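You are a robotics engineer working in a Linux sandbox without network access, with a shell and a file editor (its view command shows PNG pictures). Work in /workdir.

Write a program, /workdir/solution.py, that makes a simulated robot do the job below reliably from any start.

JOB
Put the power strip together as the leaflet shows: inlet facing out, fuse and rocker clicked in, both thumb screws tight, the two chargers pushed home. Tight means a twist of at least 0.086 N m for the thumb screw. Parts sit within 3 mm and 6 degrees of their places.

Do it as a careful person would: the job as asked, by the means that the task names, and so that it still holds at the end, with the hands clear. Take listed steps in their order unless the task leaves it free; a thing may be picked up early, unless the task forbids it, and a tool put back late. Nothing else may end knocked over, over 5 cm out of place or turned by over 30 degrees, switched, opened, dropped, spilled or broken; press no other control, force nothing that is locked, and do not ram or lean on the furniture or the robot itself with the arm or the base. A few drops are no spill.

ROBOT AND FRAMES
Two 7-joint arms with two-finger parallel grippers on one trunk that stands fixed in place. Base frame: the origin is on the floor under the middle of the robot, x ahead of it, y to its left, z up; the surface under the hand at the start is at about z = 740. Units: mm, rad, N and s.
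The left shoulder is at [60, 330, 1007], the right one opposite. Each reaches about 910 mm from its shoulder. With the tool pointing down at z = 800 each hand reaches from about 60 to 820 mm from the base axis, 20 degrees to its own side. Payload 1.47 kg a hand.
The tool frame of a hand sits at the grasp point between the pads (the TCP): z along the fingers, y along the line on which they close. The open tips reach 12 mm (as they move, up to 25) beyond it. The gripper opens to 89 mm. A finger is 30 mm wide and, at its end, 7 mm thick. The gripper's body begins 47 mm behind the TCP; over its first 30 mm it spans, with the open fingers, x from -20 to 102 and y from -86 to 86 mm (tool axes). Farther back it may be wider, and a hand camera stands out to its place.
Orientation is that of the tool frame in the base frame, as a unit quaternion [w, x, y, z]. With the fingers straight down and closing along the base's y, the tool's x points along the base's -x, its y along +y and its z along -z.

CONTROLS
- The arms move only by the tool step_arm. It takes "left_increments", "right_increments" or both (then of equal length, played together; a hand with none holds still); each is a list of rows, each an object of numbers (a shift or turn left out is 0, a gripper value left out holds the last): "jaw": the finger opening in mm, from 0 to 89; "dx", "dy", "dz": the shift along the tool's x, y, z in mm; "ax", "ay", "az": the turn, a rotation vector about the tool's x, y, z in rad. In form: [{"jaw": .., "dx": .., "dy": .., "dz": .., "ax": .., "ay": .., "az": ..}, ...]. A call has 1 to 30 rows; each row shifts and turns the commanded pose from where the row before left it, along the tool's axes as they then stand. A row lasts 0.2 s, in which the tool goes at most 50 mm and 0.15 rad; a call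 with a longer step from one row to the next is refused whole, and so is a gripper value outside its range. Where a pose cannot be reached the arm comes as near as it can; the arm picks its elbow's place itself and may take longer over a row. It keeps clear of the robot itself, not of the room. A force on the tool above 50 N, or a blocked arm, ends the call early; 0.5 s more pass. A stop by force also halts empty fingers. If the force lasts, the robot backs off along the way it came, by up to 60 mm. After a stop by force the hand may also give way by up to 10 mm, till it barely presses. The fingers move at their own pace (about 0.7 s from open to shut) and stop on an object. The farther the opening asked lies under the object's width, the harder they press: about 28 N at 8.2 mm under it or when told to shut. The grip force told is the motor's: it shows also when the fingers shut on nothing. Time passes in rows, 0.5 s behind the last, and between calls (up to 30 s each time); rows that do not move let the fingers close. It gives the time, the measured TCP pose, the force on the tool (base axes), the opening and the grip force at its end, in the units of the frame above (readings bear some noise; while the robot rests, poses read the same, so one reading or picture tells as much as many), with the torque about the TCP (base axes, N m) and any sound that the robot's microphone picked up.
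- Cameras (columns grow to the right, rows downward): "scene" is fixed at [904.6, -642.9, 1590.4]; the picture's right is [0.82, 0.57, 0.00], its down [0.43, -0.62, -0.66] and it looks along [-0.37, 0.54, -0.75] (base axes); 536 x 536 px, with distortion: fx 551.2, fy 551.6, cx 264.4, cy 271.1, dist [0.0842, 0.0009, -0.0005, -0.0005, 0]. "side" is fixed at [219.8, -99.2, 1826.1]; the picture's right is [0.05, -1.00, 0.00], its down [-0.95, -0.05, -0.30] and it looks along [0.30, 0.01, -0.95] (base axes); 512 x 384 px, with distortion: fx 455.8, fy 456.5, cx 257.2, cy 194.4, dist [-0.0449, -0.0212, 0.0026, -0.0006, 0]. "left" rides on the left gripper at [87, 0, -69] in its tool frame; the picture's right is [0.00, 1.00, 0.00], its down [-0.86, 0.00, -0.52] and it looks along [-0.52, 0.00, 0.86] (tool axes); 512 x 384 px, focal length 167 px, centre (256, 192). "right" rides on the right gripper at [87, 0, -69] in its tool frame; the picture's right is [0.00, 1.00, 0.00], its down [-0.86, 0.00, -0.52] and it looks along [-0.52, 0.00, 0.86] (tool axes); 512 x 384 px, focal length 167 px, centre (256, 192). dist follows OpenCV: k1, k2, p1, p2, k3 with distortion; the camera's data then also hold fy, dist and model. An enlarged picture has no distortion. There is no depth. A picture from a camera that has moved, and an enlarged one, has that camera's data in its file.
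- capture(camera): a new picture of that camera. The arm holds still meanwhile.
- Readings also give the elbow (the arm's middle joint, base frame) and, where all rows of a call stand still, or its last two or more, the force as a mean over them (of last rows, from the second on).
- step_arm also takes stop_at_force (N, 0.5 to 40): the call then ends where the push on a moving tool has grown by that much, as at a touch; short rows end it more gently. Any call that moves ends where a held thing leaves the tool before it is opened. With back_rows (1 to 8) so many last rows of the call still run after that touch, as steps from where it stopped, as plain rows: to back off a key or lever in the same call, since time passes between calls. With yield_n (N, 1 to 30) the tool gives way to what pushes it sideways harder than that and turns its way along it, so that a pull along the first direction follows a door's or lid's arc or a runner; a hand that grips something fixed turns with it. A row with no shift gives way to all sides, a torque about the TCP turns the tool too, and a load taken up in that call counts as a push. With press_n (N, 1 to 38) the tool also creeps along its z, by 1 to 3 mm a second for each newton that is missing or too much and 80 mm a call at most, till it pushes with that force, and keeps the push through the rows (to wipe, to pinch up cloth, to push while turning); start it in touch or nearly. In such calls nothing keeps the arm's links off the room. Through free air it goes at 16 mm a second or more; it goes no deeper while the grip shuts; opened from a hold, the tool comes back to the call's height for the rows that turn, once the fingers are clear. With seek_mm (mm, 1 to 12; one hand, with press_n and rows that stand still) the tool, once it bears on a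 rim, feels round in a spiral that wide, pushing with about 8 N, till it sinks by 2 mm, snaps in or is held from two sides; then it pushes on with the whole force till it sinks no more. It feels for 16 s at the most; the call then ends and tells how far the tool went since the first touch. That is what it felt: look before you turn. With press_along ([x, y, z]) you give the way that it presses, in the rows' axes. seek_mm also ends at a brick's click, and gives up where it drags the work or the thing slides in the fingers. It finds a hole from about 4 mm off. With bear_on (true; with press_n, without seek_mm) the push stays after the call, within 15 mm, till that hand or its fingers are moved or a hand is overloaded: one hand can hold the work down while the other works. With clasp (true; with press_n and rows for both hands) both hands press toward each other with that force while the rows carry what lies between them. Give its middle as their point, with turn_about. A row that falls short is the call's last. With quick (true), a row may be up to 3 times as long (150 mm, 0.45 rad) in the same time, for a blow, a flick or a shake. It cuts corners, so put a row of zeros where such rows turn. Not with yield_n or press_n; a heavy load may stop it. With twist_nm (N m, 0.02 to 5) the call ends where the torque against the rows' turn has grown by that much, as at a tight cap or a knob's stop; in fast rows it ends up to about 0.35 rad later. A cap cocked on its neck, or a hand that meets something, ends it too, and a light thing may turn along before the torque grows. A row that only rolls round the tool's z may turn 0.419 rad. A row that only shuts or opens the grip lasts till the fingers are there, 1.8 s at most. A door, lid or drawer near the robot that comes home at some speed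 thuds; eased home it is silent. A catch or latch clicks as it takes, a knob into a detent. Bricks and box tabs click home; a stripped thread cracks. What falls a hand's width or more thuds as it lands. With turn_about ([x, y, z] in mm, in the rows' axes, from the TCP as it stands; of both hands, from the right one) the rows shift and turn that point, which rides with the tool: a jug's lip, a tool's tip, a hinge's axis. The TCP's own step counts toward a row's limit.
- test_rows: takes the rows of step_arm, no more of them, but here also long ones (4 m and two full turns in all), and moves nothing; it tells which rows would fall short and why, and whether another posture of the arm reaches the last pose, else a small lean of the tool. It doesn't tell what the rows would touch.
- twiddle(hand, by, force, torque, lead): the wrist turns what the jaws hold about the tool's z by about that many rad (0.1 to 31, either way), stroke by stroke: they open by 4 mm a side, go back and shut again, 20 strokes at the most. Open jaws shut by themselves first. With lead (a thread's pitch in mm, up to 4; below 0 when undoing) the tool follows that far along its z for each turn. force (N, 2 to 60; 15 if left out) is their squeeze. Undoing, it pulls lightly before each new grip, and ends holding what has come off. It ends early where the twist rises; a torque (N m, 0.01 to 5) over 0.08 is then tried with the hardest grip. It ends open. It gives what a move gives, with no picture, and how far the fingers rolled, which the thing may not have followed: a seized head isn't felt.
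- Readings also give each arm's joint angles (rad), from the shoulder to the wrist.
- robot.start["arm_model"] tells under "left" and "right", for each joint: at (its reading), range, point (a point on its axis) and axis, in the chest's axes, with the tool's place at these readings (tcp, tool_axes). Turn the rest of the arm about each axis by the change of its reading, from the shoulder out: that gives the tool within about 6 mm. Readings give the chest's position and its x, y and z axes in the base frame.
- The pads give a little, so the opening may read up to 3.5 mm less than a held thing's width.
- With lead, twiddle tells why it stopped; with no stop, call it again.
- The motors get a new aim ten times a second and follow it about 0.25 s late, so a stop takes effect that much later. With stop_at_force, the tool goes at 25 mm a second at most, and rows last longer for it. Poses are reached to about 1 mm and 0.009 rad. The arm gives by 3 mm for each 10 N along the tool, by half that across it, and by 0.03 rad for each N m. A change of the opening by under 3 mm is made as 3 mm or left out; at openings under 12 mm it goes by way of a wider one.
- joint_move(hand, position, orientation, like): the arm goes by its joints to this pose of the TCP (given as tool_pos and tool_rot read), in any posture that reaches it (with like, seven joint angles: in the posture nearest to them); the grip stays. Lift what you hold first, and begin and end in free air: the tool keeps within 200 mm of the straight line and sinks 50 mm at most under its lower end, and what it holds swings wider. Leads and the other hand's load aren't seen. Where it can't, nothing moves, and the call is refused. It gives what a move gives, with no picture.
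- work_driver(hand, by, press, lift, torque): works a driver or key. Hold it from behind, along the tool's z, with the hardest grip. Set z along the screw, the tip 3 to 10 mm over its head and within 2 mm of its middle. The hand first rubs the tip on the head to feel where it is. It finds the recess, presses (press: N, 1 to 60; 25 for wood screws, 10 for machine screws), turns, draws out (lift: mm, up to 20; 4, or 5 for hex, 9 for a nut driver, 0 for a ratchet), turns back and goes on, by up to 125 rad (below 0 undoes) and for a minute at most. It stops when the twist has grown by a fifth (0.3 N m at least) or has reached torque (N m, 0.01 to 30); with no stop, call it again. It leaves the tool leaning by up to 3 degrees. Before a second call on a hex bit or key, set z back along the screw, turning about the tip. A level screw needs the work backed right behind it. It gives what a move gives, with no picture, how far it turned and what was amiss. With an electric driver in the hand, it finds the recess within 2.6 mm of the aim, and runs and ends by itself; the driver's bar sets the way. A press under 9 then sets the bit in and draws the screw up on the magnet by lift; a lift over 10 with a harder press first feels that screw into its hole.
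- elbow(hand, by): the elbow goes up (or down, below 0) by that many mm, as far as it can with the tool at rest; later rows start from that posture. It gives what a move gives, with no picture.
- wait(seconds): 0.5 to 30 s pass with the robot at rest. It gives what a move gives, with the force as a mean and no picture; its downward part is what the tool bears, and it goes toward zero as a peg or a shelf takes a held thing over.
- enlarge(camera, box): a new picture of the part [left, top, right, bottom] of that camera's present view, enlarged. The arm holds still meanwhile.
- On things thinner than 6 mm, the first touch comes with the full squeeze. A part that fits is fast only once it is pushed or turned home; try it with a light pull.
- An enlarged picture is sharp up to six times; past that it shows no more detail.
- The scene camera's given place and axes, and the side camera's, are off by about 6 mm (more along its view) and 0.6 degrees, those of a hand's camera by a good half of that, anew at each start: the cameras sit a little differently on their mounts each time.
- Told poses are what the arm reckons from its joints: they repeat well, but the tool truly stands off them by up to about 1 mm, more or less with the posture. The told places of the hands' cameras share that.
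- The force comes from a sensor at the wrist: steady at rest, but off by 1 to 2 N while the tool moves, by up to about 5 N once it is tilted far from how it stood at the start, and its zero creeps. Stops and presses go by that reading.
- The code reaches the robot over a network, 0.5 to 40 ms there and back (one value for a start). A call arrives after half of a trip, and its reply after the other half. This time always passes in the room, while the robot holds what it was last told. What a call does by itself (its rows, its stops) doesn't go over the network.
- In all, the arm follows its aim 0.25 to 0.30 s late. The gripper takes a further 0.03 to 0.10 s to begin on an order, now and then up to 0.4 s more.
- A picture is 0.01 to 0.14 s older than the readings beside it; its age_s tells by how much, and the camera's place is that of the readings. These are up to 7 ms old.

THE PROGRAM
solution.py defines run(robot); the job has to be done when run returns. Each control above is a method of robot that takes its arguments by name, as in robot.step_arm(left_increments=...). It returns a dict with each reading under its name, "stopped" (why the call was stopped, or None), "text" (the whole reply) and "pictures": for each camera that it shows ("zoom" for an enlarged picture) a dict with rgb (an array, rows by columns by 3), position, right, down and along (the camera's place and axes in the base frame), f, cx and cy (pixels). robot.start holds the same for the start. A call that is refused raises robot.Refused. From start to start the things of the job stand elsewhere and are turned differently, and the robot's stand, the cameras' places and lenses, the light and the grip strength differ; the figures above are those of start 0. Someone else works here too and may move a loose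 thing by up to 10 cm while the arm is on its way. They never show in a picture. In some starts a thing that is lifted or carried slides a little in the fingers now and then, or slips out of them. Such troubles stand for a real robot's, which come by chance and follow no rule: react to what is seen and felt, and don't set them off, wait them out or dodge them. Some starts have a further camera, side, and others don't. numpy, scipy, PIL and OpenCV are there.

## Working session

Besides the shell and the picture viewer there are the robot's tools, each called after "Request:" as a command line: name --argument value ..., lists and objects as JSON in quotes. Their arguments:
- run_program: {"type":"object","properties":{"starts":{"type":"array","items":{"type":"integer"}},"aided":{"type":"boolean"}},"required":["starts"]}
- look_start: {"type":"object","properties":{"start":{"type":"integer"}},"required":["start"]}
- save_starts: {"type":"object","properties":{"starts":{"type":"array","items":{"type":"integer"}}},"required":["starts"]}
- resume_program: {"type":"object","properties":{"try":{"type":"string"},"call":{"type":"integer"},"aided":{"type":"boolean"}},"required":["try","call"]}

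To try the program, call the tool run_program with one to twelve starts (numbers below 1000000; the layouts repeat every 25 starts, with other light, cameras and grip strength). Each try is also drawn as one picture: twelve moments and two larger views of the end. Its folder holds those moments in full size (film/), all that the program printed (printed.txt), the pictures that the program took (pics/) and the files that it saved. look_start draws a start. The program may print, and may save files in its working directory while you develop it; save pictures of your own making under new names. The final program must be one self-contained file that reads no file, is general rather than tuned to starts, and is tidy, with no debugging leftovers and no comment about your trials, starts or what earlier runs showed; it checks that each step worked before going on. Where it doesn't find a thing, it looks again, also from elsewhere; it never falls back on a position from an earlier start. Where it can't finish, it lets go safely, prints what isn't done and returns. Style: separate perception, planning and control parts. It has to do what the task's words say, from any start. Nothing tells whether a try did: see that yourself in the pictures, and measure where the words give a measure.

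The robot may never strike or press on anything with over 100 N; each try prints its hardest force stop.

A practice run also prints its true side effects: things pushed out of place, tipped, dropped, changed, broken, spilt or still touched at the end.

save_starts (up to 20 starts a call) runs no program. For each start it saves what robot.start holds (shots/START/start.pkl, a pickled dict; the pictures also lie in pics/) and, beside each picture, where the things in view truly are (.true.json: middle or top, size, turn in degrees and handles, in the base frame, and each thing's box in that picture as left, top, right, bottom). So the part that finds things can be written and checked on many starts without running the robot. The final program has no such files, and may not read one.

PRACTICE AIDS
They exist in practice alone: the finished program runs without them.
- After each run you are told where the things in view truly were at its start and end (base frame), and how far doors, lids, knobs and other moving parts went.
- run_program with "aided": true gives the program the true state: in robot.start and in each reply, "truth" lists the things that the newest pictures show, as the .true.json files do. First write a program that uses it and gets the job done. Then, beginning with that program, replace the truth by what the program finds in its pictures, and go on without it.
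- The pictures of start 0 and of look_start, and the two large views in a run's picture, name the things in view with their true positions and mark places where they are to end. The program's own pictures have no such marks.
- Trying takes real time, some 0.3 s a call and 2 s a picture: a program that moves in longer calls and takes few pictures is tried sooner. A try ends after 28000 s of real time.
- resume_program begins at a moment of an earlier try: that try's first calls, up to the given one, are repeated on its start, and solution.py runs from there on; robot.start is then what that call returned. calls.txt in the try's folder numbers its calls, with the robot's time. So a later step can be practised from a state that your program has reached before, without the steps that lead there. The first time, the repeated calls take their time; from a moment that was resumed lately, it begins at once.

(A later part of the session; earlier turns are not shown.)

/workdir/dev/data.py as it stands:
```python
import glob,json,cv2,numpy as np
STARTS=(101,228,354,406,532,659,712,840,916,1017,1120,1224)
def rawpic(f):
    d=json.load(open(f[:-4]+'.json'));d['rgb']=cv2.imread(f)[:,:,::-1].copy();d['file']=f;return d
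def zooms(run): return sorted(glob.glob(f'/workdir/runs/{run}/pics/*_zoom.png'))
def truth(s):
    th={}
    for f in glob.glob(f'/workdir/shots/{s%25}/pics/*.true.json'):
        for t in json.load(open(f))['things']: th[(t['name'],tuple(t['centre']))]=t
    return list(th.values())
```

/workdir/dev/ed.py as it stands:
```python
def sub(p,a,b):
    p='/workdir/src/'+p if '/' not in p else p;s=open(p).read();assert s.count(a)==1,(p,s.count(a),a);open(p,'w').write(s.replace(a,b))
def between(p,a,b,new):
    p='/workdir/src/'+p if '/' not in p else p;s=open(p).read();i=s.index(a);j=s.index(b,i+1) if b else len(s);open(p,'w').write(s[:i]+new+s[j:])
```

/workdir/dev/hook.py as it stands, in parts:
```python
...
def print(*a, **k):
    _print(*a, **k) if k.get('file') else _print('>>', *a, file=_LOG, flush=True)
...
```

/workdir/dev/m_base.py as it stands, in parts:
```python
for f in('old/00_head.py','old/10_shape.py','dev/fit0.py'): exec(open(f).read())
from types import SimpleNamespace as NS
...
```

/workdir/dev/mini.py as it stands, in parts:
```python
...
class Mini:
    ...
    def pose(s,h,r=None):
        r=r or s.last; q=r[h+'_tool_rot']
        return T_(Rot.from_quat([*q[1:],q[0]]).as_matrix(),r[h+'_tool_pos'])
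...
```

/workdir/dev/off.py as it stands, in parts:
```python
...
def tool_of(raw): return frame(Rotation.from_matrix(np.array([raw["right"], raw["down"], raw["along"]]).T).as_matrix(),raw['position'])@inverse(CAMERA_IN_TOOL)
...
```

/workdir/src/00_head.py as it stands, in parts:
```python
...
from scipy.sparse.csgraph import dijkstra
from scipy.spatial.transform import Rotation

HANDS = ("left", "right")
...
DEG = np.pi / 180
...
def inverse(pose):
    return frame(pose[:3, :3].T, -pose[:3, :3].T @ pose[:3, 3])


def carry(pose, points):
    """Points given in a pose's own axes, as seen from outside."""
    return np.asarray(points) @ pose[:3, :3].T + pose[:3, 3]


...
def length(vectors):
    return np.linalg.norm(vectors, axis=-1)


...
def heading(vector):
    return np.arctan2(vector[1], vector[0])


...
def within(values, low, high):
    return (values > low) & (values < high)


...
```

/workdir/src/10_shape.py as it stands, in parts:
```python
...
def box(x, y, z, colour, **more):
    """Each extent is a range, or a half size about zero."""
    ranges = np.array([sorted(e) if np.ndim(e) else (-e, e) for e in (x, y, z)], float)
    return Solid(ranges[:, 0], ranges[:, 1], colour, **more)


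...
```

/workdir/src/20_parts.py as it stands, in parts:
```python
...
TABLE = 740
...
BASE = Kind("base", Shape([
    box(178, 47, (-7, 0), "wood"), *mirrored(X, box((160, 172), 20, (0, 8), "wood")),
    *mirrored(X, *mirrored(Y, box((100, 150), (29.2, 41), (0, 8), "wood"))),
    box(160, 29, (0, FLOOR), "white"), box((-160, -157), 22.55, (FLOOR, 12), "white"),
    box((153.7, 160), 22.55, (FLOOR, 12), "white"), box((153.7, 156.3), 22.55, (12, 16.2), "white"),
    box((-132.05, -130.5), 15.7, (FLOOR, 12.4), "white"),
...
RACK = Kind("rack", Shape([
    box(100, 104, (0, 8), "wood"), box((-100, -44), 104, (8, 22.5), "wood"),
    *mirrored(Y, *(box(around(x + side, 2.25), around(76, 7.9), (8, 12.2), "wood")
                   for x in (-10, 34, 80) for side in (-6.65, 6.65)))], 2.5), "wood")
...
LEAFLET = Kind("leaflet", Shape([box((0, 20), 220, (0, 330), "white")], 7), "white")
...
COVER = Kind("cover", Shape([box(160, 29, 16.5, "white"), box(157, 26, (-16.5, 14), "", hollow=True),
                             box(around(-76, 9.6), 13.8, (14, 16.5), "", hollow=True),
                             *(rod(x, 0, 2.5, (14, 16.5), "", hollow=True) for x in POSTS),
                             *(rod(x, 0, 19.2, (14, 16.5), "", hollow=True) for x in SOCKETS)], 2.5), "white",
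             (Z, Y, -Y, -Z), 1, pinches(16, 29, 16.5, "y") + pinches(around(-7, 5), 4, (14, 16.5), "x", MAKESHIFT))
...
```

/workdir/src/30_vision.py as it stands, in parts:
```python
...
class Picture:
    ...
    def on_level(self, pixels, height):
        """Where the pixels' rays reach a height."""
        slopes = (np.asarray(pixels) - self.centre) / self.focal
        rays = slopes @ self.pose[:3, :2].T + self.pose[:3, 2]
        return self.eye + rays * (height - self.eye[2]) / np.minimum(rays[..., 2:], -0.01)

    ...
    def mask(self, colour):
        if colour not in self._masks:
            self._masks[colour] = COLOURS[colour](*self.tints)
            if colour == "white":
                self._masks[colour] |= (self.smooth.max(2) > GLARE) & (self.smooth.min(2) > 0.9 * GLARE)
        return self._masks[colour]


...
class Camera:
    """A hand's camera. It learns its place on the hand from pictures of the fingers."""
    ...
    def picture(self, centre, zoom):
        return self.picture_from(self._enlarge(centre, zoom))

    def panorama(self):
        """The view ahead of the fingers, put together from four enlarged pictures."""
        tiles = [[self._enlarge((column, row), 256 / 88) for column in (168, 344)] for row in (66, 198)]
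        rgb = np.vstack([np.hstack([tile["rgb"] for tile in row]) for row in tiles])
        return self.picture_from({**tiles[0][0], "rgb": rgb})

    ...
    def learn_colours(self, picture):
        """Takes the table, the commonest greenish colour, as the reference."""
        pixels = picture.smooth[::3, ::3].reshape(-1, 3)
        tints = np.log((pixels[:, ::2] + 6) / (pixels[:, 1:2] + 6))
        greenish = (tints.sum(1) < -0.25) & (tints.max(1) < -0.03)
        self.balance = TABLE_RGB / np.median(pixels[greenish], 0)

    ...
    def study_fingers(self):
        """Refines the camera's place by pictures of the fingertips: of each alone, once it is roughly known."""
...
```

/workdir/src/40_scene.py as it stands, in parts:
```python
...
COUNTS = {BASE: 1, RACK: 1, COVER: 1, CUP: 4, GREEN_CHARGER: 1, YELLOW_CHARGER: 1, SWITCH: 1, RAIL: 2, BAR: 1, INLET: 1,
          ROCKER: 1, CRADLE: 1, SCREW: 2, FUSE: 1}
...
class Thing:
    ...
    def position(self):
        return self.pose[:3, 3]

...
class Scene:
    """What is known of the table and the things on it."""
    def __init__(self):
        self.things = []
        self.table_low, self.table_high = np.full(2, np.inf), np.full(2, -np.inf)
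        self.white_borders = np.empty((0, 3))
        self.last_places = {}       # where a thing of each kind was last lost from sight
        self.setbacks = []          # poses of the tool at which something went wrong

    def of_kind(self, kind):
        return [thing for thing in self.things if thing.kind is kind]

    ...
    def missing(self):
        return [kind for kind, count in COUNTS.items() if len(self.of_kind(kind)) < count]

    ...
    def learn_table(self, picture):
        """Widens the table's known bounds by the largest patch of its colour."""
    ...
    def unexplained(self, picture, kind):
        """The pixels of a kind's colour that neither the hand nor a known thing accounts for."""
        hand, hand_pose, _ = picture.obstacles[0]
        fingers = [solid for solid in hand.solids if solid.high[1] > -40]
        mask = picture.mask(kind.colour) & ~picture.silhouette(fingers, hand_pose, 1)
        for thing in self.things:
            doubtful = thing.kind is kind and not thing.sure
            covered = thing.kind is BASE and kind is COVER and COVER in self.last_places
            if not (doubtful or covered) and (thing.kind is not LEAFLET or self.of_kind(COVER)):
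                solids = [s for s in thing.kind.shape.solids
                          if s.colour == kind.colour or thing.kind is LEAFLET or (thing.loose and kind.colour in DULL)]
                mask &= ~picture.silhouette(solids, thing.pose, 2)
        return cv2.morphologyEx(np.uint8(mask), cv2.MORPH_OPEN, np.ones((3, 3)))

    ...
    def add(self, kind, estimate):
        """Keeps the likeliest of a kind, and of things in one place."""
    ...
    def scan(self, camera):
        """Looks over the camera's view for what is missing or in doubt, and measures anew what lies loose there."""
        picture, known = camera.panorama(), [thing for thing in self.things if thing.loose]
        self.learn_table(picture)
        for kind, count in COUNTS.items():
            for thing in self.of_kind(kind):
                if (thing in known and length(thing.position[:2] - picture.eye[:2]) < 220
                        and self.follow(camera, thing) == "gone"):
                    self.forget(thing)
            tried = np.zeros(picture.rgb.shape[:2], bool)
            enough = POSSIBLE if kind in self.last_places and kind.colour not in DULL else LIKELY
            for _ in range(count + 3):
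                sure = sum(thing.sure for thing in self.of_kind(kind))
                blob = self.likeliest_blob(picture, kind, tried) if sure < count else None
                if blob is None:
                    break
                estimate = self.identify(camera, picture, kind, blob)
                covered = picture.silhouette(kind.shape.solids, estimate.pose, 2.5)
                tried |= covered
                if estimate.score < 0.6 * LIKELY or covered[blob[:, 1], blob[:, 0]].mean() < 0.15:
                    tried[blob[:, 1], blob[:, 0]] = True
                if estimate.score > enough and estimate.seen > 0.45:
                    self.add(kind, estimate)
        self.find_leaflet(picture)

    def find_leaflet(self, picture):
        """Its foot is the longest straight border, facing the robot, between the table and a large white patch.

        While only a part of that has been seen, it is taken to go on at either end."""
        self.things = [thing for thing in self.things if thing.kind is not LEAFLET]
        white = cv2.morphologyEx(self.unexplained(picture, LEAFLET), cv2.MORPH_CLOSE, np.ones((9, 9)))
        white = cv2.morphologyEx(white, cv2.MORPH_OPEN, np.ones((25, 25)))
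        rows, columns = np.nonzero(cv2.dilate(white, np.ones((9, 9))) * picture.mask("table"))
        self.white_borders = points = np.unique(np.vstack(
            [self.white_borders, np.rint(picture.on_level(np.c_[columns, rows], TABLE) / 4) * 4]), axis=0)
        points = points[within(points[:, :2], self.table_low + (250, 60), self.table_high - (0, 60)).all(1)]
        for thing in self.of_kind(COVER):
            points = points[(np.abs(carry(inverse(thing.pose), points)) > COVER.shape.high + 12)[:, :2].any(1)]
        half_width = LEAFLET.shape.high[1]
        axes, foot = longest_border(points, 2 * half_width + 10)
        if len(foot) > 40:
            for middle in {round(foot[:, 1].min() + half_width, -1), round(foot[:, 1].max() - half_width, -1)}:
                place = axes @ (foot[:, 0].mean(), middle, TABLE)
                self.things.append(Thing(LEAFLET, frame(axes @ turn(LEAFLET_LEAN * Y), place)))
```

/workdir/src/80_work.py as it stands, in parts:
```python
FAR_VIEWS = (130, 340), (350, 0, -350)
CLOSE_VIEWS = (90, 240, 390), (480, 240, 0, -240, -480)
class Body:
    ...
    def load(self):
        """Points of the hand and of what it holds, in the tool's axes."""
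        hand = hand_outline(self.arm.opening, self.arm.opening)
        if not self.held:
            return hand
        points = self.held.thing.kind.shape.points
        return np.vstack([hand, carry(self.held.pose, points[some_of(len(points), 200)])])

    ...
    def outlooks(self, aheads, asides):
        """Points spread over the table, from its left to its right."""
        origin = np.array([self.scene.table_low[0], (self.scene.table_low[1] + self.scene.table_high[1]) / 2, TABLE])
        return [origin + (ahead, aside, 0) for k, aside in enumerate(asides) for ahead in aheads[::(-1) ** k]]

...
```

View /workdir/v/a.png

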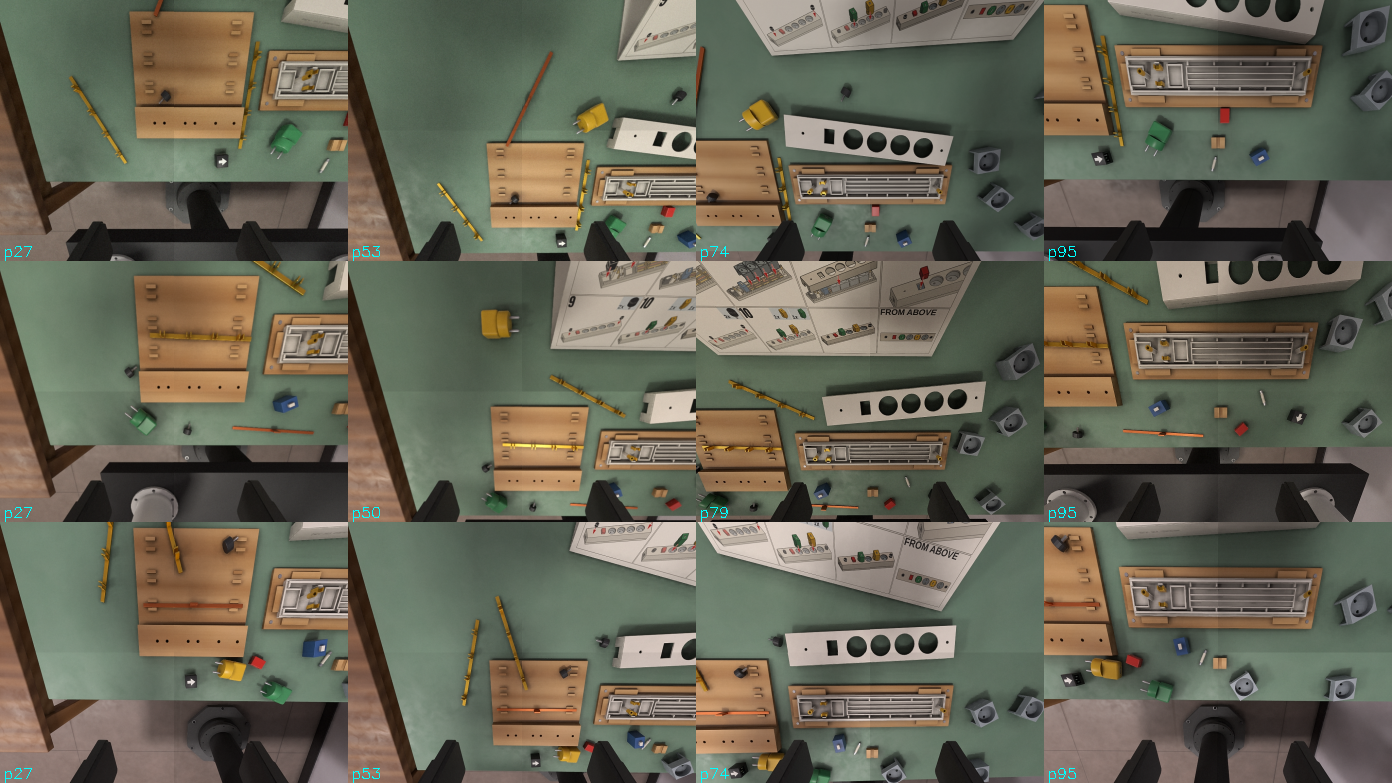

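```bash
cd /workdir && cat > dev/replay.py <<'EOF'
# replays the calibration and the survey scans of a recorded run:  replay.py [-v] RUNGLOB...
exec(open('/workdir/dev/off.py').read())
class Replay:
    def __init__(s,R):
        fs=sorted(glob.glob(R+'/pics/*_zoom.png'),key=lambda f:int(f.split('/')[-1][:-9]));s.groups=[];k=0;p=None
        for l in open(R+'/calls.txt'):
            if 'enlarge' in l:
                if p!='e': s.groups.append([])
                if k<len(fs): s.groups[-1].append(dict(json.load(open(fs[k][:-4]+'.json')),file=fs[k],n=int(l.split()[0])))
                k+=1
            p='e' if 'enlarge' in l else 'm'
        s.miss=0
    def is_pan(s,g): return len(g)>=4 and all(abs(a['f']/167.4-256/88)<.02 for a in g[:4])
    def enlarge(s,camera,box):
        z=512/(box[2]-box[0]);d=dict(s.g[0],f=167.39*z,cx=(256-box[0])*z,cy=(192-box[1])*z)
        bx=lambda a:np.array([-a['cx'],-a['cy'],512-a['cx'],384-a['cy']])/a['f']*167.39
        a=min(s.g,key=lambda a:np.abs(bx(a)-bx(d)).max())
        if np.abs(bx(a)-bx(d)).max()<3: return dict(pictures=dict(zoom=rawpic(a['file'])))
        s.miss+=1;im=np.zeros((384,512,3),'u1')+np.uint8((128,64,128))
        for a in sorted(s.g,key=lambda a:a['f']):
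            k=a['f']/d['f'];src=rawpic(a['file'])['rgb'];src=cv2.GaussianBlur(src,(0,0),.35*k) if k>1.5 else src
            M=np.array([[k,0,a['cx']-.5-k*(d['cx']-.5)],[0,k,a['cy']-.5-k*(d['cy']-.5)]])
            w=cv2.warpAffine(src,M,(512,384),flags=cv2.INTER_LINEAR|cv2.WARP_INVERSE_MAP,borderMode=cv2.BORDER_REPLICATE)
            m=cv2.warpAffine(np.ones((384,512),'u1'),M,(512,384),flags=cv2.INTER_NEAREST|cv2.WARP_INVERSE_MAP)>0;im[m]=w[m]
        return dict(pictures=dict(zoom=dict(d,rgb=im)))
    def at(s,c,g): s.g=g;c.arm.pose=tool_of(g[0]);return c
    def survey(s,n=6,each=None):
        sc=Scene();cams={};G=iter(s.groups)
        for h in HANDS:
            c=cams[h]=Camera(s,NS(hand=h,opening=88.8,pose=None))
            for o in (88.8,60,36,16):
                s.at(c,next(G));c.arm.opening=o
                if o>88: c.learn_colours(c.picture((256,192),1));sc.learn_table(c.picture((256,192),1))
                c.study_fingers()
            c.arm.opening=88.8
        s.cams=cams;s.pans=[]
        for g in [g for g in G if s.is_pan(g)][:n]:
            c=s.at(cams['left' if g[0]['position'][1]>-65 else 'right'],g);sc.scan(c);s.pans.append(c.panorama())
            if each: each(g[0]['n'],sc)
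        return sc
def brief(sc,kinds): return ' '.join(f'{a.kind.name[:4]}({a.position[0]:.0f},{a.position[1]:.0f},{a.position[2]:.0f}|{heading(a.pose[:3,0])/DEG:.0f}|{a.score:.2f})' for k in kinds for a in sc.of_kind(k))
if __name__=='__main__':
  V='-v' in sys.argv;N=int(os.environ.get('N',6))
  for R in sorted(r for a in sys.argv[1:] if a!='-v' for r in glob.glob(f'/workdir/runs/{a}')):
    P=Replay(R);t0=time.time();sc=P.survey(N,V and (lambda n,sc:print('  ',n,brief(sc,(BASE,RACK,COVER,LEAFLET)))))
    print(R[-13:],f'{time.time()-t0:.0f}s',P.miss,brief(sc,(BASE,COVER,LEAFLET)),[k.name for k in sc.missing()],[(a.kind.name,round(float(a.score),2)) for a in sc.things if a.score<.5],flush=True)
    pickle.dump(dict(things=[(a.kind.name,a.pose,a.score,None) for a in sc.things],scene={k:v for k,v in vars(sc).items() if k not in('things','last_places')}),open(R+'/state_replay.pkl','wb'))
    if V: print(sc.table_low,sc.table_high)
EOF
export OMP_NUM_THREADS=1; N=9 python3 dev/replay.py -v '027*1483' > /tmp/a.txt & N=8 python3 dev/replay.py -v '027*1478'; wait; cat /tmp/a.txt
```

```text
   27 base(435,-81,747|-90|0.73) rack(435,239,740|-0|0.79)
   50 base(435,-81,747|-90|0.73) rack(435,239,740|-0|0.79) cove(654,65,773|89|0.52)
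   79 base(435,-81,747|-90|0.73) rack(435,239,740|-0|0.79) cove(547,-140,756|-85|0.95) leaf(638,20,740|0|1.00)
   95 base(435,-81,747|-90|0.73) rack(435,239,740|-0|0.79) cove(547,-140,756|-85|0.95) leaf(638,20,740|0|1.00)
   107 base(435,-81,747|-90|0.73) rack(435,239,740|-0|0.79) cove(547,-140,756|-85|0.95) leaf(638,20,740|0|1.00)
   119 base(435,-81,747|-90|0.73) rack(435,239,740|-0|0.79) cove(547,-140,756|-85|0.95) leaf(638,20,740|0|1.00)
   181 base(435,-81,747|-90|0.73) rack(435,239,740|-0|0.79) cove(547,-140,756|-85|0.95) leaf(638,20,740|0|1.00)
   197 base(435,-81,747|-90|0.73) rack(435,239,740|-0|0.79) cove(547,-139,756|-85|0.90) leaf(638,20,740|0|1.00)
027_start1478 86s 15 base(435,-81,747|-90|0.73) cove(547,-139,756|-85|0.90) leaf(638,20,740|0|1.00) [] []
[ 233.81 -726.28] [926.19 570.55]
   27 base(536,-182,747|-90|0.78) rack(536,139,740|0|0.81) leaf(594,-236,740|-9|1.00) leaf(644,80,740|-9|1.00)
   53 base(536,-182,747|-90|0.78) rack(536,139,740|0|0.81) cove(813,-167,769|93|0.45)
   74 base(536,-182,747|-90|0.78) rack(536,139,740|0|0.81) cove(635,-177,757|-97|0.96) leaf(791,-219,740|3|1.00)
   95 base(536,-182,747|-90|0.78) rack(536,139,740|0|0.81) cove(635,-177,757|-97|0.96) leaf(791,-219,740|3|1.00)
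   113 base(536,-182,747|-90|0.78) rack(536,139,740|0|0.81) cove(635,-177,757|-97|0.96) leaf(791,-219,740|3|1.00)
   129 base(536,-182,747|-90|0.78) rack(536,139,740|0|0.81) cove(635,-177,757|-97|0.96) leaf(791,-219,740|3|1.00)
   149 base(536,-182,747|-90|0.78) rack(536,139,740|0|0.81) cove(635,-177,757|-97|0.96) leaf(791,-219,740|3|1.00)
   169 base(536,-182,747|-90|0.78) rack(536,139,740|0|0.81) cove(635,-177,757|-97|0.96) leaf(791,-219,740|3|1.00)
   183 base(536,-182,747|-90|0.78) rack(536,139,740|0|0.81) cove(635,-177,757|-97|0.96) leaf(792,-219,740|3|1.00)
027_start1483 100s 32 base(536,-182,747|-90|0.78) cove(635,-177,757|-97|0.96) leaf(792,-219,740|3|1.00) [] [('yellow charger', 0.49)]
[ 329.7  -829.46] [1035.28  467.97]
```

```bash
cd /workdir && cat > /tmp/t3.py <<'EOF'
import sys;_a=sys.argv[1:];__name__='x';exec(open('/workdir/dev/replay.py').read())
P=Replay(glob.glob('/workdir/runs/'+_a[0])[0]);last=[]
def each(n,sc):
    global last
    print(n,np.round(P.g[0]['position']),[f'{a.kind.name[:5]}({a.position[0]:.0f},{a.position[1]:.0f},{a.position[2]:.0f}|{heading(a.pose[:3,0])/DEG:.0f},{np.arccos(a.pose[2,2])/DEG:.0f}|{a.score:.2f})' for a in sc.things if all(k is not a.kind or length(p-a.position)>6 for k,p in last)] if n>100 else '',[k.name for k in sc.missing()] if n>100 else '',flush=True);last=[(a.kind,a.position) for a in sc.things]
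    if n in(119,129): print(brief(sc,COUNTS))
sc=P.survey(int(_a[1]),each);print(sc.table_low,sc.table_high)
print([(g[0]['n'],*np.round(tool_of(g[0])[:3,3]).astype(int).tolist(),round(np.arccos(-tool_of(g[0])[2,2])/DEG)) for g in P.groups if int(_a[2])<g[0]['n']<int(_a[3])])
EOF
export OMP_NUM_THREADS=1; python3 /tmp/t3.py '027*1483' 20 300 430 > /tmp/a.txt & python3 /tmp/t3.py '027*1478' 9 160 250; wait; cat /tmp/a.txt
```

```text
27 [ 368.  276. 1110.]  
50 [ 579.  277. 1109.]  
79 [ 578.  -73. 1109.]  
95 [ 367.  -73. 1109.]  
107 [ 367. -424. 1110.] [] []
119 [ 578. -422. 1109.] [] []
base(435,-81,747|-90|0.73) rack(435,239,740|-0|0.79) cove(547,-140,756|-85|0.95) sock(460,-296,758|81|0.83) sock(298,-386,758|50|0.96) sock(509,-371,758|133|0.95) sock(621,-356,758|38|0.89) gree(298,348,757|-134|0.68) yell(675,314,758|88|0.59) swit(329,51,759|26|0.94) rail(448,228,758|88|0.86) rail(553,137,750|65|0.87) eart(270,54,749|86|0.90) inle(309,-245,752|-17|0.78) rock(282,-126,748|44|0.84) crad(320,-81,740|90|0.82) thum(392,360,749|-56|0.72) thum(276,246,749|-17|0.76) fuse(349,-170,743|23|0.63)
181 [ 289. -469. 1069.] [] []
197 [ 431. -125. 1069.] [] []
218 [427. 186. 937.] ['leafl(639,10,740|0,20|1.00)'] []
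[ 233.81 -726.28] [931.67 570.55]
[(161, 443, -97, 851, 15), (164, 443, -97, 831, 15), (170, 442, -97, 834, 15), (181, 215, -469, 986, 10), (188, 430, -125, 859, 4), (197, 357, -125, 986, 10), (214, 567, 164, 1083, 15), (218, 525, 143, 910, 25), (228, 566, 164, 1084, 15), (237, 568, 165, 930, 15), (240, 423, -151, 854, 15), (243, 424, -151, 835, 15)]
27 [ 459.  169. 1110.]  
53 [ 669.  169. 1110.]  
74 [ 669. -179. 1109.]  
95 [ 458. -179. 1109.]  
113 [ 459. -530. 1109.] [] ['socket cup']
129 [ 670. -528. 1108.] ['socke(712,-527,758|135,0|0.90)'] []
base(536,-182,747|-90|0.78) rack(536,139,740|0|0.81) cove(635,-177,757|-97|0.96) sock(511,-464,758|55|0.85) sock(432,-578,758|45|0.95) sock(595,-417,758|101|0.88) sock(712,-527,758|135|0.90) gree(426,-56,758|-31|0.77) yell(679,38,758|-61|0.80) swit(393,-265,759|31|0.94) rail(505,23,750|178|0.84) rail(463,320,750|28|0.87) eart(655,188,752|152|0.70) inle(389,65,752|96|0.84) rock(472,-192,748|90|0.73) crad(421,-182,740|90|0.82) thum(506,188,757|-45|0.58) thum(717,-131,749|148|0.60) fuse(374,-170,743|166|0.61)
149 [ 595. -528. 1069.] [] []
169 [ 677.  173. 1070.] ['earth(692,168,754|152,14|0.70)'] []
183 [558. 204. 969.] ['earth(712,157,754|152,3|0.82)'] []
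192 [586. 197. 983.] [] []
200 [ 668.  170. 1111.] [] []
216 [ 459.  170. 1111.] [] []
233 [ 670. -178. 1108.] [] []
251 [ 458. -179. 1109.] [] []
270 [ 668. -529. 1110.] [] []
292 [ 459. -529. 1110.] [] []
310 [581. 117. 953.] [] []
326 [ 670.  166. 1071.] [] []
361 [ 705.  160. 1070.] ['earth(780,156,750|152,0|0.91)'] []
384 [ 704.  172. 1070.] [] []
[ 329.7  -829.46] [1035.77  467.97]
[(310, 600, 30, 887, 36), (320, 629, 179, 832, 45), (323, 669, 165, 861, 22), (326, 596, 166, 988, 10), (340, 706, 161, 981, 27), (347, 706, 161, 858, 28), (361, 632, 160, 987, 10), (376, 727, 172, 850, 30), (380, 704, 173, 833, 43), (384, 631, 172, 987, 10), (398, 557, 172, 987, 10), (415, 773, 161, 1089, 30), (423, 773, 161, 926, 30), (426, 536, -213, 850, 30), (429, 535, -212, 830, 30)]
```

```bash
cd /workdir && cat > /tmp/e1.py <<'EOF'
exec(open('/workdir/dev/ed.py').read())
sub('00_head.py','from scipy.spatial.transform','from scipy.spatial import KDTree\nfrom scipy.spatial.transform')
sub('40_scene.py','''        self.white_borders = np.empty((0, 3))
''','''        self.bare_table = self.white_borders = np.empty((0, 3))
''')
sub('40_scene.py','''            if not (doubtful or covered) and (thing.kind is not LEAFLET or self.of_kind(COVER)):
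''','''            if not (doubtful or covered):
''')
sub('40_scene.py','''        self.learn_table(picture)
        for kind''','''        self.learn_table(picture)
        self.find_leaflet(picture)
        for kind''')
sub('40_scene.py','''                    self.add(kind, estimate)
        self.find_leaflet(picture)
''','''                    self.add(kind, estimate)
''')
between('40_scene.py','    def find_leaflet','        half_width = ','''    def find_leaflet(self, picture):
        """Its foot is the longest straight border of a large white patch with table before it and none seen behind it.

        While only a part of that has been seen, it is taken to go on at either end."""
        def gathered(known, mask):
            rows, columns = np.nonzero(mask[::2, ::2])
            seen = np.rint(picture.on_level(2 * np.c_[columns, rows], TABLE) / 4) * 4
            return np.unique(np.vstack([known, seen]), axis=0)

        self.things = [thing for thing in self.things if thing.kind is not LEAFLET]
        white = cv2.morphologyEx(self.unexplained(picture, LEAFLET), cv2.MORPH_CLOSE, np.ones((9, 9)))
        white, table = cv2.morphologyEx(white, cv2.MORPH_OPEN, np.ones((25, 25))), np.uint8(picture.mask("table"))
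        self.bare_table = gathered(self.bare_table, cv2.erode(table, np.ones((15, 15))))
        self.white_borders = points = gathered(self.white_borders, cv2.dilate(white, np.ones((9, 9))) * table)
        points = points[within(points[:, :2], self.table_low + (250, 60), self.table_high - (0, 60)).all(1)]
        points = points[KDTree(self.bare_table).query(points[:, None] + np.outer(range(30, 120, 8), X))[0].min(1) > 4]
        for thing in self.of_kind(COVER):
            if thing.sure:
                points = points[(np.abs(carry(inverse(thing.pose), points)) > COVER.shape.high + 12)[:, :2].any(1)]
''')
sub('80_work.py','FAR_VIEWS = (130, 340)','FAR_VIEWS = (340, 130)')
sub('80_work.py','for k, aside in enumerate(asides) for ahead in aheads[::(-1) ** k]]','for aside in asides for ahead in aheads]')
EOF
python3 /tmp/e1.py; cat > dev/t_leaf.py <<'EOF'
# the leaflet finder alone (nothing else known) over the recorded surveys
import sys;_a=sys.argv[1:];__name__='x';exec(open('/workdir/dev/replay.py').read())
def scan(s,c): p=c.panorama();s.learn_table(p);s.find_leaflet(p)
Scene.scan=scan;Camera.study_fingers=lambda s:None
for R in sorted(r for a in _a for r in glob.glob(f'/workdir/runs/{a}')):
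    out=[];t=time.time()
    def each(n,sc):
        L=sc.of_kind(LEAFLET);o=f'{np.mean([a.position[0] for a in L]):.0f},{min(a.position[1] for a in L):.0f}+{np.ptp([a.position[1] for a in L]):.0f}/{heading(L[0].pose[:3,0])/DEG:.0f}' if L else '-';out.append(o if o not in out[-1:]+[a for a in out if a!='.'][-1:] else '.')
    sc=Replay(R).survey(int(os.environ.get('N',9)),each);print(R[-13:],int(R.split('start')[1])%25,f'{time.time()-t:.0f}s',*out,flush=True)
EOF
export OMP_NUM_THREADS=1; python3 dev/t_leaf.py '027*' '028*1484' > /tmp/a.txt & python3 dev/t_leaf.py '025*146*' '025*147*' '022*' '019*'; wait; cat /tmp/a.txt
```

```text
019_start1401 1 4s - 946,-62+189/-5 947,-66+20/-4 . . . . .
019_start1402 2 3s - 826,-113+317/8 852,-108+0/9 . . 849,-108+30/9
019_start1404 4 4s - . 895,-219+10/2 . . . . . .
019_start1405 5 4s - . 882,-234+0/7 . . 882,-234+10/7 .
019_start1406 6 5s - . 798,-162+0/2 . . 798,-162+10/2 . . .
019_start1409 9 3s - 949,18+205/-12 928,18+29/-12 . . 928,13+49/-13 .
022_start1412 12 3s - 878,-139+210/2 882,-139+10/2 . . 882,-139+20/2
022_start1415 15 4s - 926,-154+269/-4 921,-148+10/-3 . . . . . 922,-148+10/-3
022_start1417 17 4s - 740,-180+240/0 740,-180+10/0 . . 741,-180+20/0 .
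022_start1421 21 3s - 861,-98+317/8 885,-93+10/9 . . 883,-93+30/9 .
022_start1424 24 4s 682,-155+350/-3 - 790,-202+20/8 . . . .
022_start1431 6 3s - . 794,-162+0/2 . . 793,-162+10/2
025_start1462 12 3s - 875,-140+210/0 877,-139+0/2 . . 877,-139+10/2
025_start1465 15 4s - 930,-159+270/-3 920,-154+20/-4 . . . . . .
025_start1466 16 3s - 848,-60+300/0 853,-60+0/2 . . 851,-60+20/2 .
025_start1471 21 3s - 858,-93+306/9 881,-83+0/9 . . 881,-98+30/10 .
027_start1475 0 3s - 791,-134+289/4 803,-130+10/5 . . 802,-130+30/5
027_start1476 1 4s - 957,-63+189/-5 948,-63+20/-5 . . . . . .
027_start1477 2 3s - 815,-114+318/6 842,-120+10/9 . . 840,-120+40/9
027_start1478 3 4s - 644,9+150/-1 633,0+20/0 . . 631,0+20/0 . . 635,0+20/0
027_start1479 4 5s - . 879,-220+0/0 . . 879,-220+20/0 . . .
027_start1480 5 3s - . 877,-240+10/6 . . 877,-240+20/6
027_start1481 6 3s - . 793,-172+10/2 . . 793,-172+20/2
027_start1482 7 3s - . 933,-33+20/-2 . . . . .
027_start1483 8 4s - 784,-220+290/0 797,-225+0/4 . . 796,-225+20/4 . . .
027_start1484 9 3s - 943,14+205/-13 924,19+20/-12 . . 924,19+29/-12 .
027_start1485 10 4s - . 772,-70+10/0 . . . . .
027_start1486 11 4s - 840,-100+217/-9 826,-104+39/-10 . . . . . .
028_start1484 9 3s - 943,14+206/-11 924,19+20/-12 . . 924,19+29/-12 . .
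```

```bash
cd /workdir && grep -n "earth bar" runs/028_start1483/log.txt | head -12 | cut -c1-170; sed -n 88,122p runs/028_start1483/log.txt | grep -v "ident\|rescan\|^table\|^mount" | cut -c1-170; sed -n 1,266p src/30_vision.py
```

```text
20:  ident#40 earth bar e0.92 c1.00 seen0.04 s0.92 [663. 184. 749.] [ 0.02 -0.18  0.98]
37:  ident#61 earth bar e0.87 c0.91 seen0.67 s0.82 [667. 182. 755.] [-0.05  0.23  0.97]
100:STEP 0 earth bar
104: plan earth bar [667.21 182.41 755.07] 4.7s ('left', 'w', 13.5, 'lean', 3, 15, 'cost', 2.84, True, array([-6.39,  0.  , 24.83]))
107:  fit#141 follow earth bar e0.76 c0.75 seen0.81 d [ 43.66 -19.56   6.65] [ 7.75 -6.22  5.33] at [710.88 162.85 761.72] 
109: plan earth bar [710.88 162.85 761.72] 0.3s ('left', 'w', 13.5, 'lean', 13, 15, 'cost', 3.0, True, array([-6.39,  0.  , 24.83]))
111:  fit#144 follow earth bar e0.77 c0.88 seen1.00 d [ 0.73 -4.05 -3.94] [ 3.36  3.69 -3.31] at [711.61 158.8  757.78] 
118:  TRUE copper earth bar [711. 158. 784. 152.   3.]
119:  fit#151 held earth bar e0.77 c0.68 seen0.79 d [ 0.85 -0.63  0.05] [ 0.5  -0.05 -0.13] at [711.39 159.3  788.18] 0.77/0.81/0.82
121:>> earth bar: the part slipped from the fingers
122:  FORGET earth bar [711. 159. 828.] assemble
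127:  TRUE copper earth bar [710. 157. 754. 153.   3.]
  #125 t108.8 join r n0 j  [ 594.7 -530.7 1027.3] F [-0.3 -0.7 -0.3] w 88.8 0.1 dq 0.03
== state 0 call 138 cpu 80
STEP 0 earth bar
 plan earth bar [667.21 182.41 755.07] 4.7s ('left', 'w', 13.5, 'lean', 3, 15, 'cost', 2.84, True, array([-6.39,  0.  , 24.83]))
  #139 t119.8 join r n0 j  [ 288.9 -470.7 1020.1] F [-0.3  0.2  0.1] w 88.8 0.0 dq 0.01
  #140 t122.5 join l n0 j  [668.7 187.7 829.9] F [ 0.2 -0.1  0.4] w 88.8 0.1 dq 0.01
  fit#141 follow earth bar e0.76 c0.75 seen0.81 d [ 43.66 -19.56   6.65] [ 7.75 -6.22  5.33] at [710.88 162.85 761.72] 
  fit#142 follow yellow charger e0.59 c0.82 seen0.87 d [-0.82 -2.42  0.75] [-0.05  0.02 -1.07] at [678.49  35.2  758.44] 
 plan earth bar [710.88 162.85 761.72] 0.3s ('left', 'w', 13.5, 'lean', 13, 15, 'cost', 3.0, True, array([-6.39,  0.  , 24.83]))
  #143 t124.4 join l n0 j  [709.2 165.5 837. ] F [ 0.2 -0.2 -0.2] w 88.8 0.0 dq 0.04
  fit#144 follow earth bar e0.77 c0.88 seen1.00 d [ 0.73 -4.05 -3.94] [ 3.36  3.69 -3.31] at [711.61 158.8  757.78] 
  fit#145 follow yellow charger e0.59 c0.93 seen1.00 d [ 0.15  0.33 -0.03] [0.03 0.02 0.29] at [678.64  35.53 758.41] 
  #146 t126.8 step l n4 j27.5  [709.  165.1 837.1] F [ 0.  -0.3 -0.2] w 27.5 0.1 
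  #147 t127.8 step l n2 j  [711.1 160.2 837.2] F [ 0.   0.1 -0.1] w 27.5 0.1 
  #148 t130.5 step l n11 j {'stop_at_force': 5} [711.7 159.5 782.3] F [ 0.3 -0.3  0.3] w 27.5 0.1 
  #149 t132.1 step l n3 j0.0  [712.  159.4 782.8] F [ 0.1 -0.2  0. ] w 14.5 27.4 
  #150 t133.7 step l n5 j  [712.1 159.2 813.7] F [ 0.2 -0.3 -0.5] w 14.5 28.4 
  TRUE copper earth bar [711. 158. 784. 152.   3.]
  fit#151 held earth bar e0.77 c0.68 seen0.79 d [ 0.85 -0.63  0.05] [ 0.5  -0.05 -0.13] at [711.39 159.3  788.18] 0.77/0.81/0.82
  #152 t135.4 join l n0 j  [711.2 158.8 853.1] F [ 0.1  0.  -0.1] w 0.0 22.8 dq 0.00 stopped (left hand): the held thing left the tool
>> earth bar: the part slipped from the fingers
  FORGET earth bar [711. 159. 828.] assemble
# ======================================================================================================================
# Perception
# ======================================================================================================================

EDGE_DIRECTIONS = 8
TABLE_RGB = np.array([92, 115, 92], np.float32)
COLOURS = {
    "table": lambda r, b, light: (np.hypot(r + 0.21, b + 0.21) < 0.1) & (light > -1.2),
    "wood": lambda r, b, light: within(r, 0.08, 0.43) & within(b, -0.72, -0.28),
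    "copper": lambda r, b, light: (r > 0.41) & within(r + b, -0.3, 0.15),
    "yellow": lambda r, b, light: (r > -0.12) & (r + b < -0.48) & (b < -0.55),
    "red": lambda r, b, light: r + b > 0.17,
    "blue": lambda r, b, light: (b - r > 0.25) & (b > 0.05),
    "green": lambda r, b, light: (r < -0.38) & (b < -0.26),
    "grey": lambda r, b, light: within(r + b, -0.26, 0.03) & within(r - b, -0.17, -0.012) & (light > -1.3),
    "white": lambda r, b, light: within(r + b, -0.26, 0.05) & within(r - b, 0.06, 0.26) & (light > -0.45),
    "black": lambda r, b, light: within(r + b, -0.27, 0.1) & within(r - b, -0.02, 0.18) & (light < -0.2),
    "steel": lambda r, b, light: within(r + b, -0.3, 0.08) & within(r - b, -0.04, 0.2) & (light > -0.8),
    "print": lambda r, b, light: (r + b > -0.26) & (light > 0),
}
GLARE = 248


@dataclass
class Estimate:
    """A pose, the covariance of a nudge of it, and how well the picture bears it out (0 to 1)."""
    pose: np.ndarray
    covariance: np.ndarray
    edges: float = 0.0
    colour: float = 0.0
    seen: float = 0.0

    @property
    def score(self):
        return self.edges * (0.25 + 0.75 * self.colour)

    @property
    def plausible(self):
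        """Whether it will do for a thing that is expected there; glare and shade may take much of its colour."""
        return self.score > 0.3 or (self.edges > 0.55 and self.colour > 0.15)


def covariance_of(shift, degrees):
    return np.diag(np.r_[np.ones(3) * shift, np.ones(3) * degrees * DEG] ** 2)


class Picture:
    """A hand camera's picture, its geometry, and the edges and colours in it."""

    def __init__(self, raw, tool, camera_in_tool, balance):
        self.rgb, self.balance = np.ascontiguousarray(raw["rgb"]), balance
        self.size = np.array(self.rgb.shape[1::-1])
        self.focal, self.centre = raw["f"], np.array([raw["cx"], raw["cy"]]) - 0.5
        self.tool, self.pose = tool, tool @ camera_in_tool
        self.eye = self.pose[:3, 3]
        self.smooth = cv2.GaussianBlur(self.rgb.astype(np.float32), (0, 0), 0.8)
        self.obstacles = []
        self._masks = {}

    def project(self, points):
        local = (points - self.eye) @ self.pose[:3, :3]
        return self.centre + self.focal * local[..., :2] / np.maximum(local[..., 2:], 1)

    def on_level(self, pixels, height):
        """Where the pixels' rays reach a height."""
        slopes = (np.asarray(pixels) - self.centre) / self.focal
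        rays = slopes @ self.pose[:3, :2].T + self.pose[:3, 2]
        return self.eye + rays * (height - self.eye[2]) / np.minimum(rays[..., 2:], -0.01)

    def scale_at(self, point):
        """Pixels per mm."""
        return self.focal / max((point - self.eye) @ self.pose[:3, 2], 1)

    def contains(self, pixels, margin=3):
        return ((pixels >= margin) & (pixels < self.size - 1 - margin)).all(-1)

    def hidden(self, points, obstacles):
        """Whether each point lies behind one of these shapes, each given with its pose and a margin."""
        hidden = np.zeros(len(points), bool)
        for shape, pose, grown in obstacles:
            hidden |= shape.hides(carry(inverse(pose), points), carry(inverse(pose), self.eye), grown)
        return hidden

    def shows(self, points):
        return self.contains(self.project(points)) & ~self.hidden(points, self.obstacles)

    def slopes(self, points, normals, pivot):
        """How the points' pixels move along their normals with a nudge about the pivot."""
        moves = np.concatenate([np.broadcast_to(np.eye(3), (len(points), 3, 3)),
                                np.cross(np.eye(3), (points - pivot)[:, None])], 1)
        return dot(self.project(points[:, None] + 1e-4 * moves) - self.project(points)[:, None], normals[:, None]) * 1e4

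    def outline(self, shape, pose, most):
        """A shape's visible edge points, their pixels and normals, and the share of its edges that they are."""
        points, tangents = shape.edges_facing(carry(inverse(pose), self.eye))
        ahead, points = carry(pose, points + tangents), carry(pose, points)
        pixels = self.project(points)
        along, inside = self.project(ahead) - pixels, self.contains(pixels)
        index = np.flatnonzero(inside & (length(np.cross(ahead - points, unit(points - self.eye))) > 0.3))
        index = index[some_of(len(index), most)]
        bare = index[~self.hidden(points[index], [(shape, pose, -0.01)])]
        index = bare[self.shows(points[bare])]
        return (points[index], pixels[index], unit(along[index])[:, ::-1] * [1, -1],
                inside.mean() * len(index) / max(len(bare), 1))

    def surface(self, shape, pose, most):
        points, normals, colours = shape.faces
        facing = dot(normals, unit(carry(inverse(pose), self.eye) - points)) > 0.35
        points = carry(pose, points)
        index = np.flatnonzero(facing & self.contains(self.project(points)))
        index = index[some_of(len(index), most)]
        index = index[~self.hidden(points[index], [(shape, pose, -0.01), *self.obstacles])]
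        return points[index], colours[index]

    def silhouette(self, solids, pose, grown):
        mask = np.zeros(self.rgb.shape[:2], np.uint8)
        for solid in solids:
            corners = corners_of(replace(solid, low=solid.low - grown, high=solid.high + grown))
            cv2.fillConvexPoly(mask, cv2.convexHull(np.int32(np.rint(self.project(carry(pose, corners))))), 1)
        return mask > 0

    def edges_across(self, pixels, normals, reach):
        """Places and strengths (0 to 1) of the edges met along each normal, to a fraction of a pixel."""
        steps = np.arange(-reach - 2, reach + 3)
        grid = pixels[:, None] + steps[:, None] * normals[:, None]
        beside = (normals[:, ::-1] * [1, -1])[:, None]
        profile = sum(cv2.remap(self.smooth, (grid + k * beside).astype(np.float32), None, cv2.INTER_LINEAR,
                                borderMode=cv2.BORDER_REPLICATE) for k in (-2, 0, 2)) / 3
        slope = length(profile[:, 2:] - profile[:, :-2]) / 2
        before, at, after = slope[:, :-2], slope[:, 1:-1], slope[:, 2:]
        peak = (at >= before) & (at > after)
        places = steps[2:-2] + peak * 0.5 * (before - after) / np.minimum(before - 2 * at + after, -1e-6)
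        return places, peak * at ** 2 / (at ** 2 + 40)

    @cached_property
    def edge_distances(self):
        """For each direction, every pixel's distance to the nearest edge of about that direction."""
        levels = cv2.GaussianBlur(np.sqrt(self.smooth + 8) * 40, (0, 0), 0.7)
        dx, dy = cv2.Sobel(levels, cv2.CV_32F, 1, 0), cv2.Sobel(levels, cv2.CV_32F, 0, 1)
        low = 30 + 1.5 * np.median(np.hypot(dx[::4, ::4], dy[::4, ::4]))
        rows, columns = np.nonzero(cv2.Canny(dx.astype(np.int16), dy.astype(np.int16), low, 1.5 * low, L2gradient=True))
        doubled = np.angle(((dx[rows, columns] + 1j * dy[rows, columns]) ** 2).sum(1))
        distances = np.empty((EDGE_DIRECTIONS, *self.rgb.shape[:2]), np.float32)
        for k in range(EDGE_DIRECTIONS):
            alike = np.cos(doubled - 2 * np.pi * k / EDGE_DIRECTIONS) > 0.68
            blank = np.ones(self.rgb.shape[:2], np.uint8)
            blank[rows[alike], columns[alike]] = 0
            distances[k] = np.minimum(cv2.distanceTransform(blank, cv2.DIST_L2, 3), 99)
        return distances

    def _indices(self, pixels):
        whole = np.clip(np.rint(pixels), 0, self.size - 1).astype(np.int32)
        return whole[..., 1], whole[..., 0]

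    def edge_support(self, pixels, normals, tolerance):
        """The share of the points (second last axis) that lie on edges of their own direction."""
        directions = np.rint(heading(normals.T) / np.pi * EDGE_DIRECTIONS).astype(int) % EDGE_DIRECTIONS
        distances = self.edge_distances[(directions, *self._indices(pixels))]
        return np.clip(1.5 - distances / tolerance, 0, 1).mean(-1)

    def colour_support(self, pixels, colours):
        """The share of the points (second last axis) that have their colour; small patches count for more."""
        rows, columns = self._indices(pixels)
        names, counts = np.unique(colours, return_counts=True)
        shares = [self.mask(name)[rows[..., colours == name], columns[..., colours == name]].mean(-1) for name in names]
        return np.average(shares, axis=0, weights=np.sqrt(counts))

    @cached_property
    def tints(self):
        """Logs of red over green, of blue over green and of the brightness over the table's."""
        red, green, blue = cv2.split(np.log(cv2.blur(self.smooth, (3, 3)) * self.balance + 6))
        return red - green, blue - green, np.maximum(np.maximum(red, green), blue) - np.log(TABLE_RGB[1] + 6)

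    def mask(self, colour):
        if colour not in self._masks:
            self._masks[colour] = COLOURS[colour](*self.tints)
            if colour == "white":
                self._masks[colour] |= (self.smooth.max(2) > GLARE) & (self.smooth.min(2) > 0.9 * GLARE)
        return self._masks[colour]


def rater(picture, shape, pose, axes, most=220):
    """A function that rates shifts of a pose along the axes by how they suit the picture, within a tolerance in mm."""
    edges, _, normals, seen = picture.outline(shape, pose, most)
    faces, colours = picture.surface(shape, pose, most // 3)
    if len(edges) < 8 or not len(faces):
        return lambda shifts, tolerance: np.zeros(len(shifts))
    points, scale = np.vstack([edges, faces]), picture.scale_at(edges.mean(0))
    pixels = picture.project(points).astype(np.float32)
    flows = np.array([picture.project(points + axis) - pixels for axis in axes], np.float32)

    def rate(shifts, tolerance):
        moved = pixels + np.tensordot(shifts.astype(np.float32), flows, 1)
        return (picture.edge_support(moved[:, :len(edges)], normals, max(2.5, tolerance * scale))
                * (0.25 + picture.colour_support(moved[:, len(edges):], colours)) * seen ** 0.25)

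    return rate


def grid(pitch, *spans):
    """Shifts in steps of a pitch, each way along each axis as far as its span."""
    steps = [pitch * np.arange(-np.ceil(span / pitch), np.ceil(span / pitch) + 1) for span in spans]
    return np.stack(np.meshgrid(*steps), -1).reshape(-1, len(spans))


def search(picture, shape, poses, radius, plane=(X, Y), keep=3):
    """Slides each pose within a plane to where it suits the picture best, and gives the best few."""
    found = []
    for pose in poses:
        rate, scale, span, best = rater(picture, shape, pose, plane), picture.scale_at(pose[:3, 3]), radius, np.zeros(2)
        while True:
            pitch = max(span / 5, 1.5 / scale)
            shifts = best + grid(pitch, span, span)
            scores = rate(shifts, 0.7 * pitch)
            best, span = shifts[scores.argmax()], pitch
            if pitch * scale < 2:
                break
        found.append((scores.max(), shifted(pose, best @ plane)))
    return [pose for score, pose in sorted(found, key=lambda item: -item[0])[:keep] if score]


def step_to_edges(places, strengths, slopes, reach, pose, prior):
    """The nudge that brings edge points, which move with it by these slopes, onto edges near them, and its weight."""
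    prior_weight = np.linalg.inv(prior.covariance)
    pull, step = prior_weight @ offset(prior.pose, pose), np.zeros(6)
    for blur in np.geomspace(0.5 * reach, 0.3 * reach, 4):
        odds = strengths * np.exp(-0.5 * ((places - (slopes @ step)[:, None]) / blur) ** 2)
        total = odds.sum(1) + 1e-9
        weighted = slopes.T * (total / (total + 0.3) * min(1.5, 120 / len(slopes)))
        weight = weighted @ slopes + prior_weight
        step = np.linalg.solve(weight, weighted @ (dot(odds, places) / total) + pull)
    return step, weight


def fit(picture, shape, pose, prior):
    """Draws the shape's edges onto the picture's, from a pose nearby, weighed against a prior estimate.

    A printed mark alone tells which way a thing faces: the fit is poor if that is amiss, and unsure if it is hidden."""
    for reach in (6, 4, 3, 2):
        points, pixels, normals, seen = picture.outline(shape, pose, 900)
        if len(points) < 8:
            return Estimate(prior.pose, prior.covariance)
        slopes = picture.slopes(points, normals, pose[:3, 3])
        step, weight = step_to_edges(*picture.edges_across(pixels, normals, reach), slopes, reach, pose, prior)
        printed, pose = shape.printed(carry(inverse(pose), points)), nudged(pose, step)
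    pixels = pixels + normals * (slopes @ step)[:, None]
    edges = picture.edge_support(pixels, normals, 1.6)
    if printed.sum() > 8:
        edges = min(edges, 1.5 * picture.edge_support(pixels[printed], normals[printed], 2.5) - 0.25)
    elif len(shape.printed_outline):
        edges *= 0.7
    faces, colours = picture.surface(shape, pose, 300)
    return Estimate(pose, np.linalg.inv(weight), edges,
                    picture.colour_support(picture.project(faces), colours) if len(faces) else 0.0, seen)


def best_fit(picture, shape, poses, radius, covariance, plane=(X, Y), keep=3):
    """The best of the fits that begin within a radius of these poses."""
    fits = [fit(picture, shape, pose, Estimate(pose, covariance))
            for pose in search(picture, shape, poses, radius, plane, keep)]
    return max(fits, key=lambda estimate: estimate.score, default=Estimate(poses[0], covariance))


def plainest(margin, *estimates):
    """The best of some fits, given from the most expected to the least: each has to beat the one before by a margin."""
    return estimates[np.argmax([estimate.edges - margin * rank for rank, estimate in enumerate(estimates)])]
```

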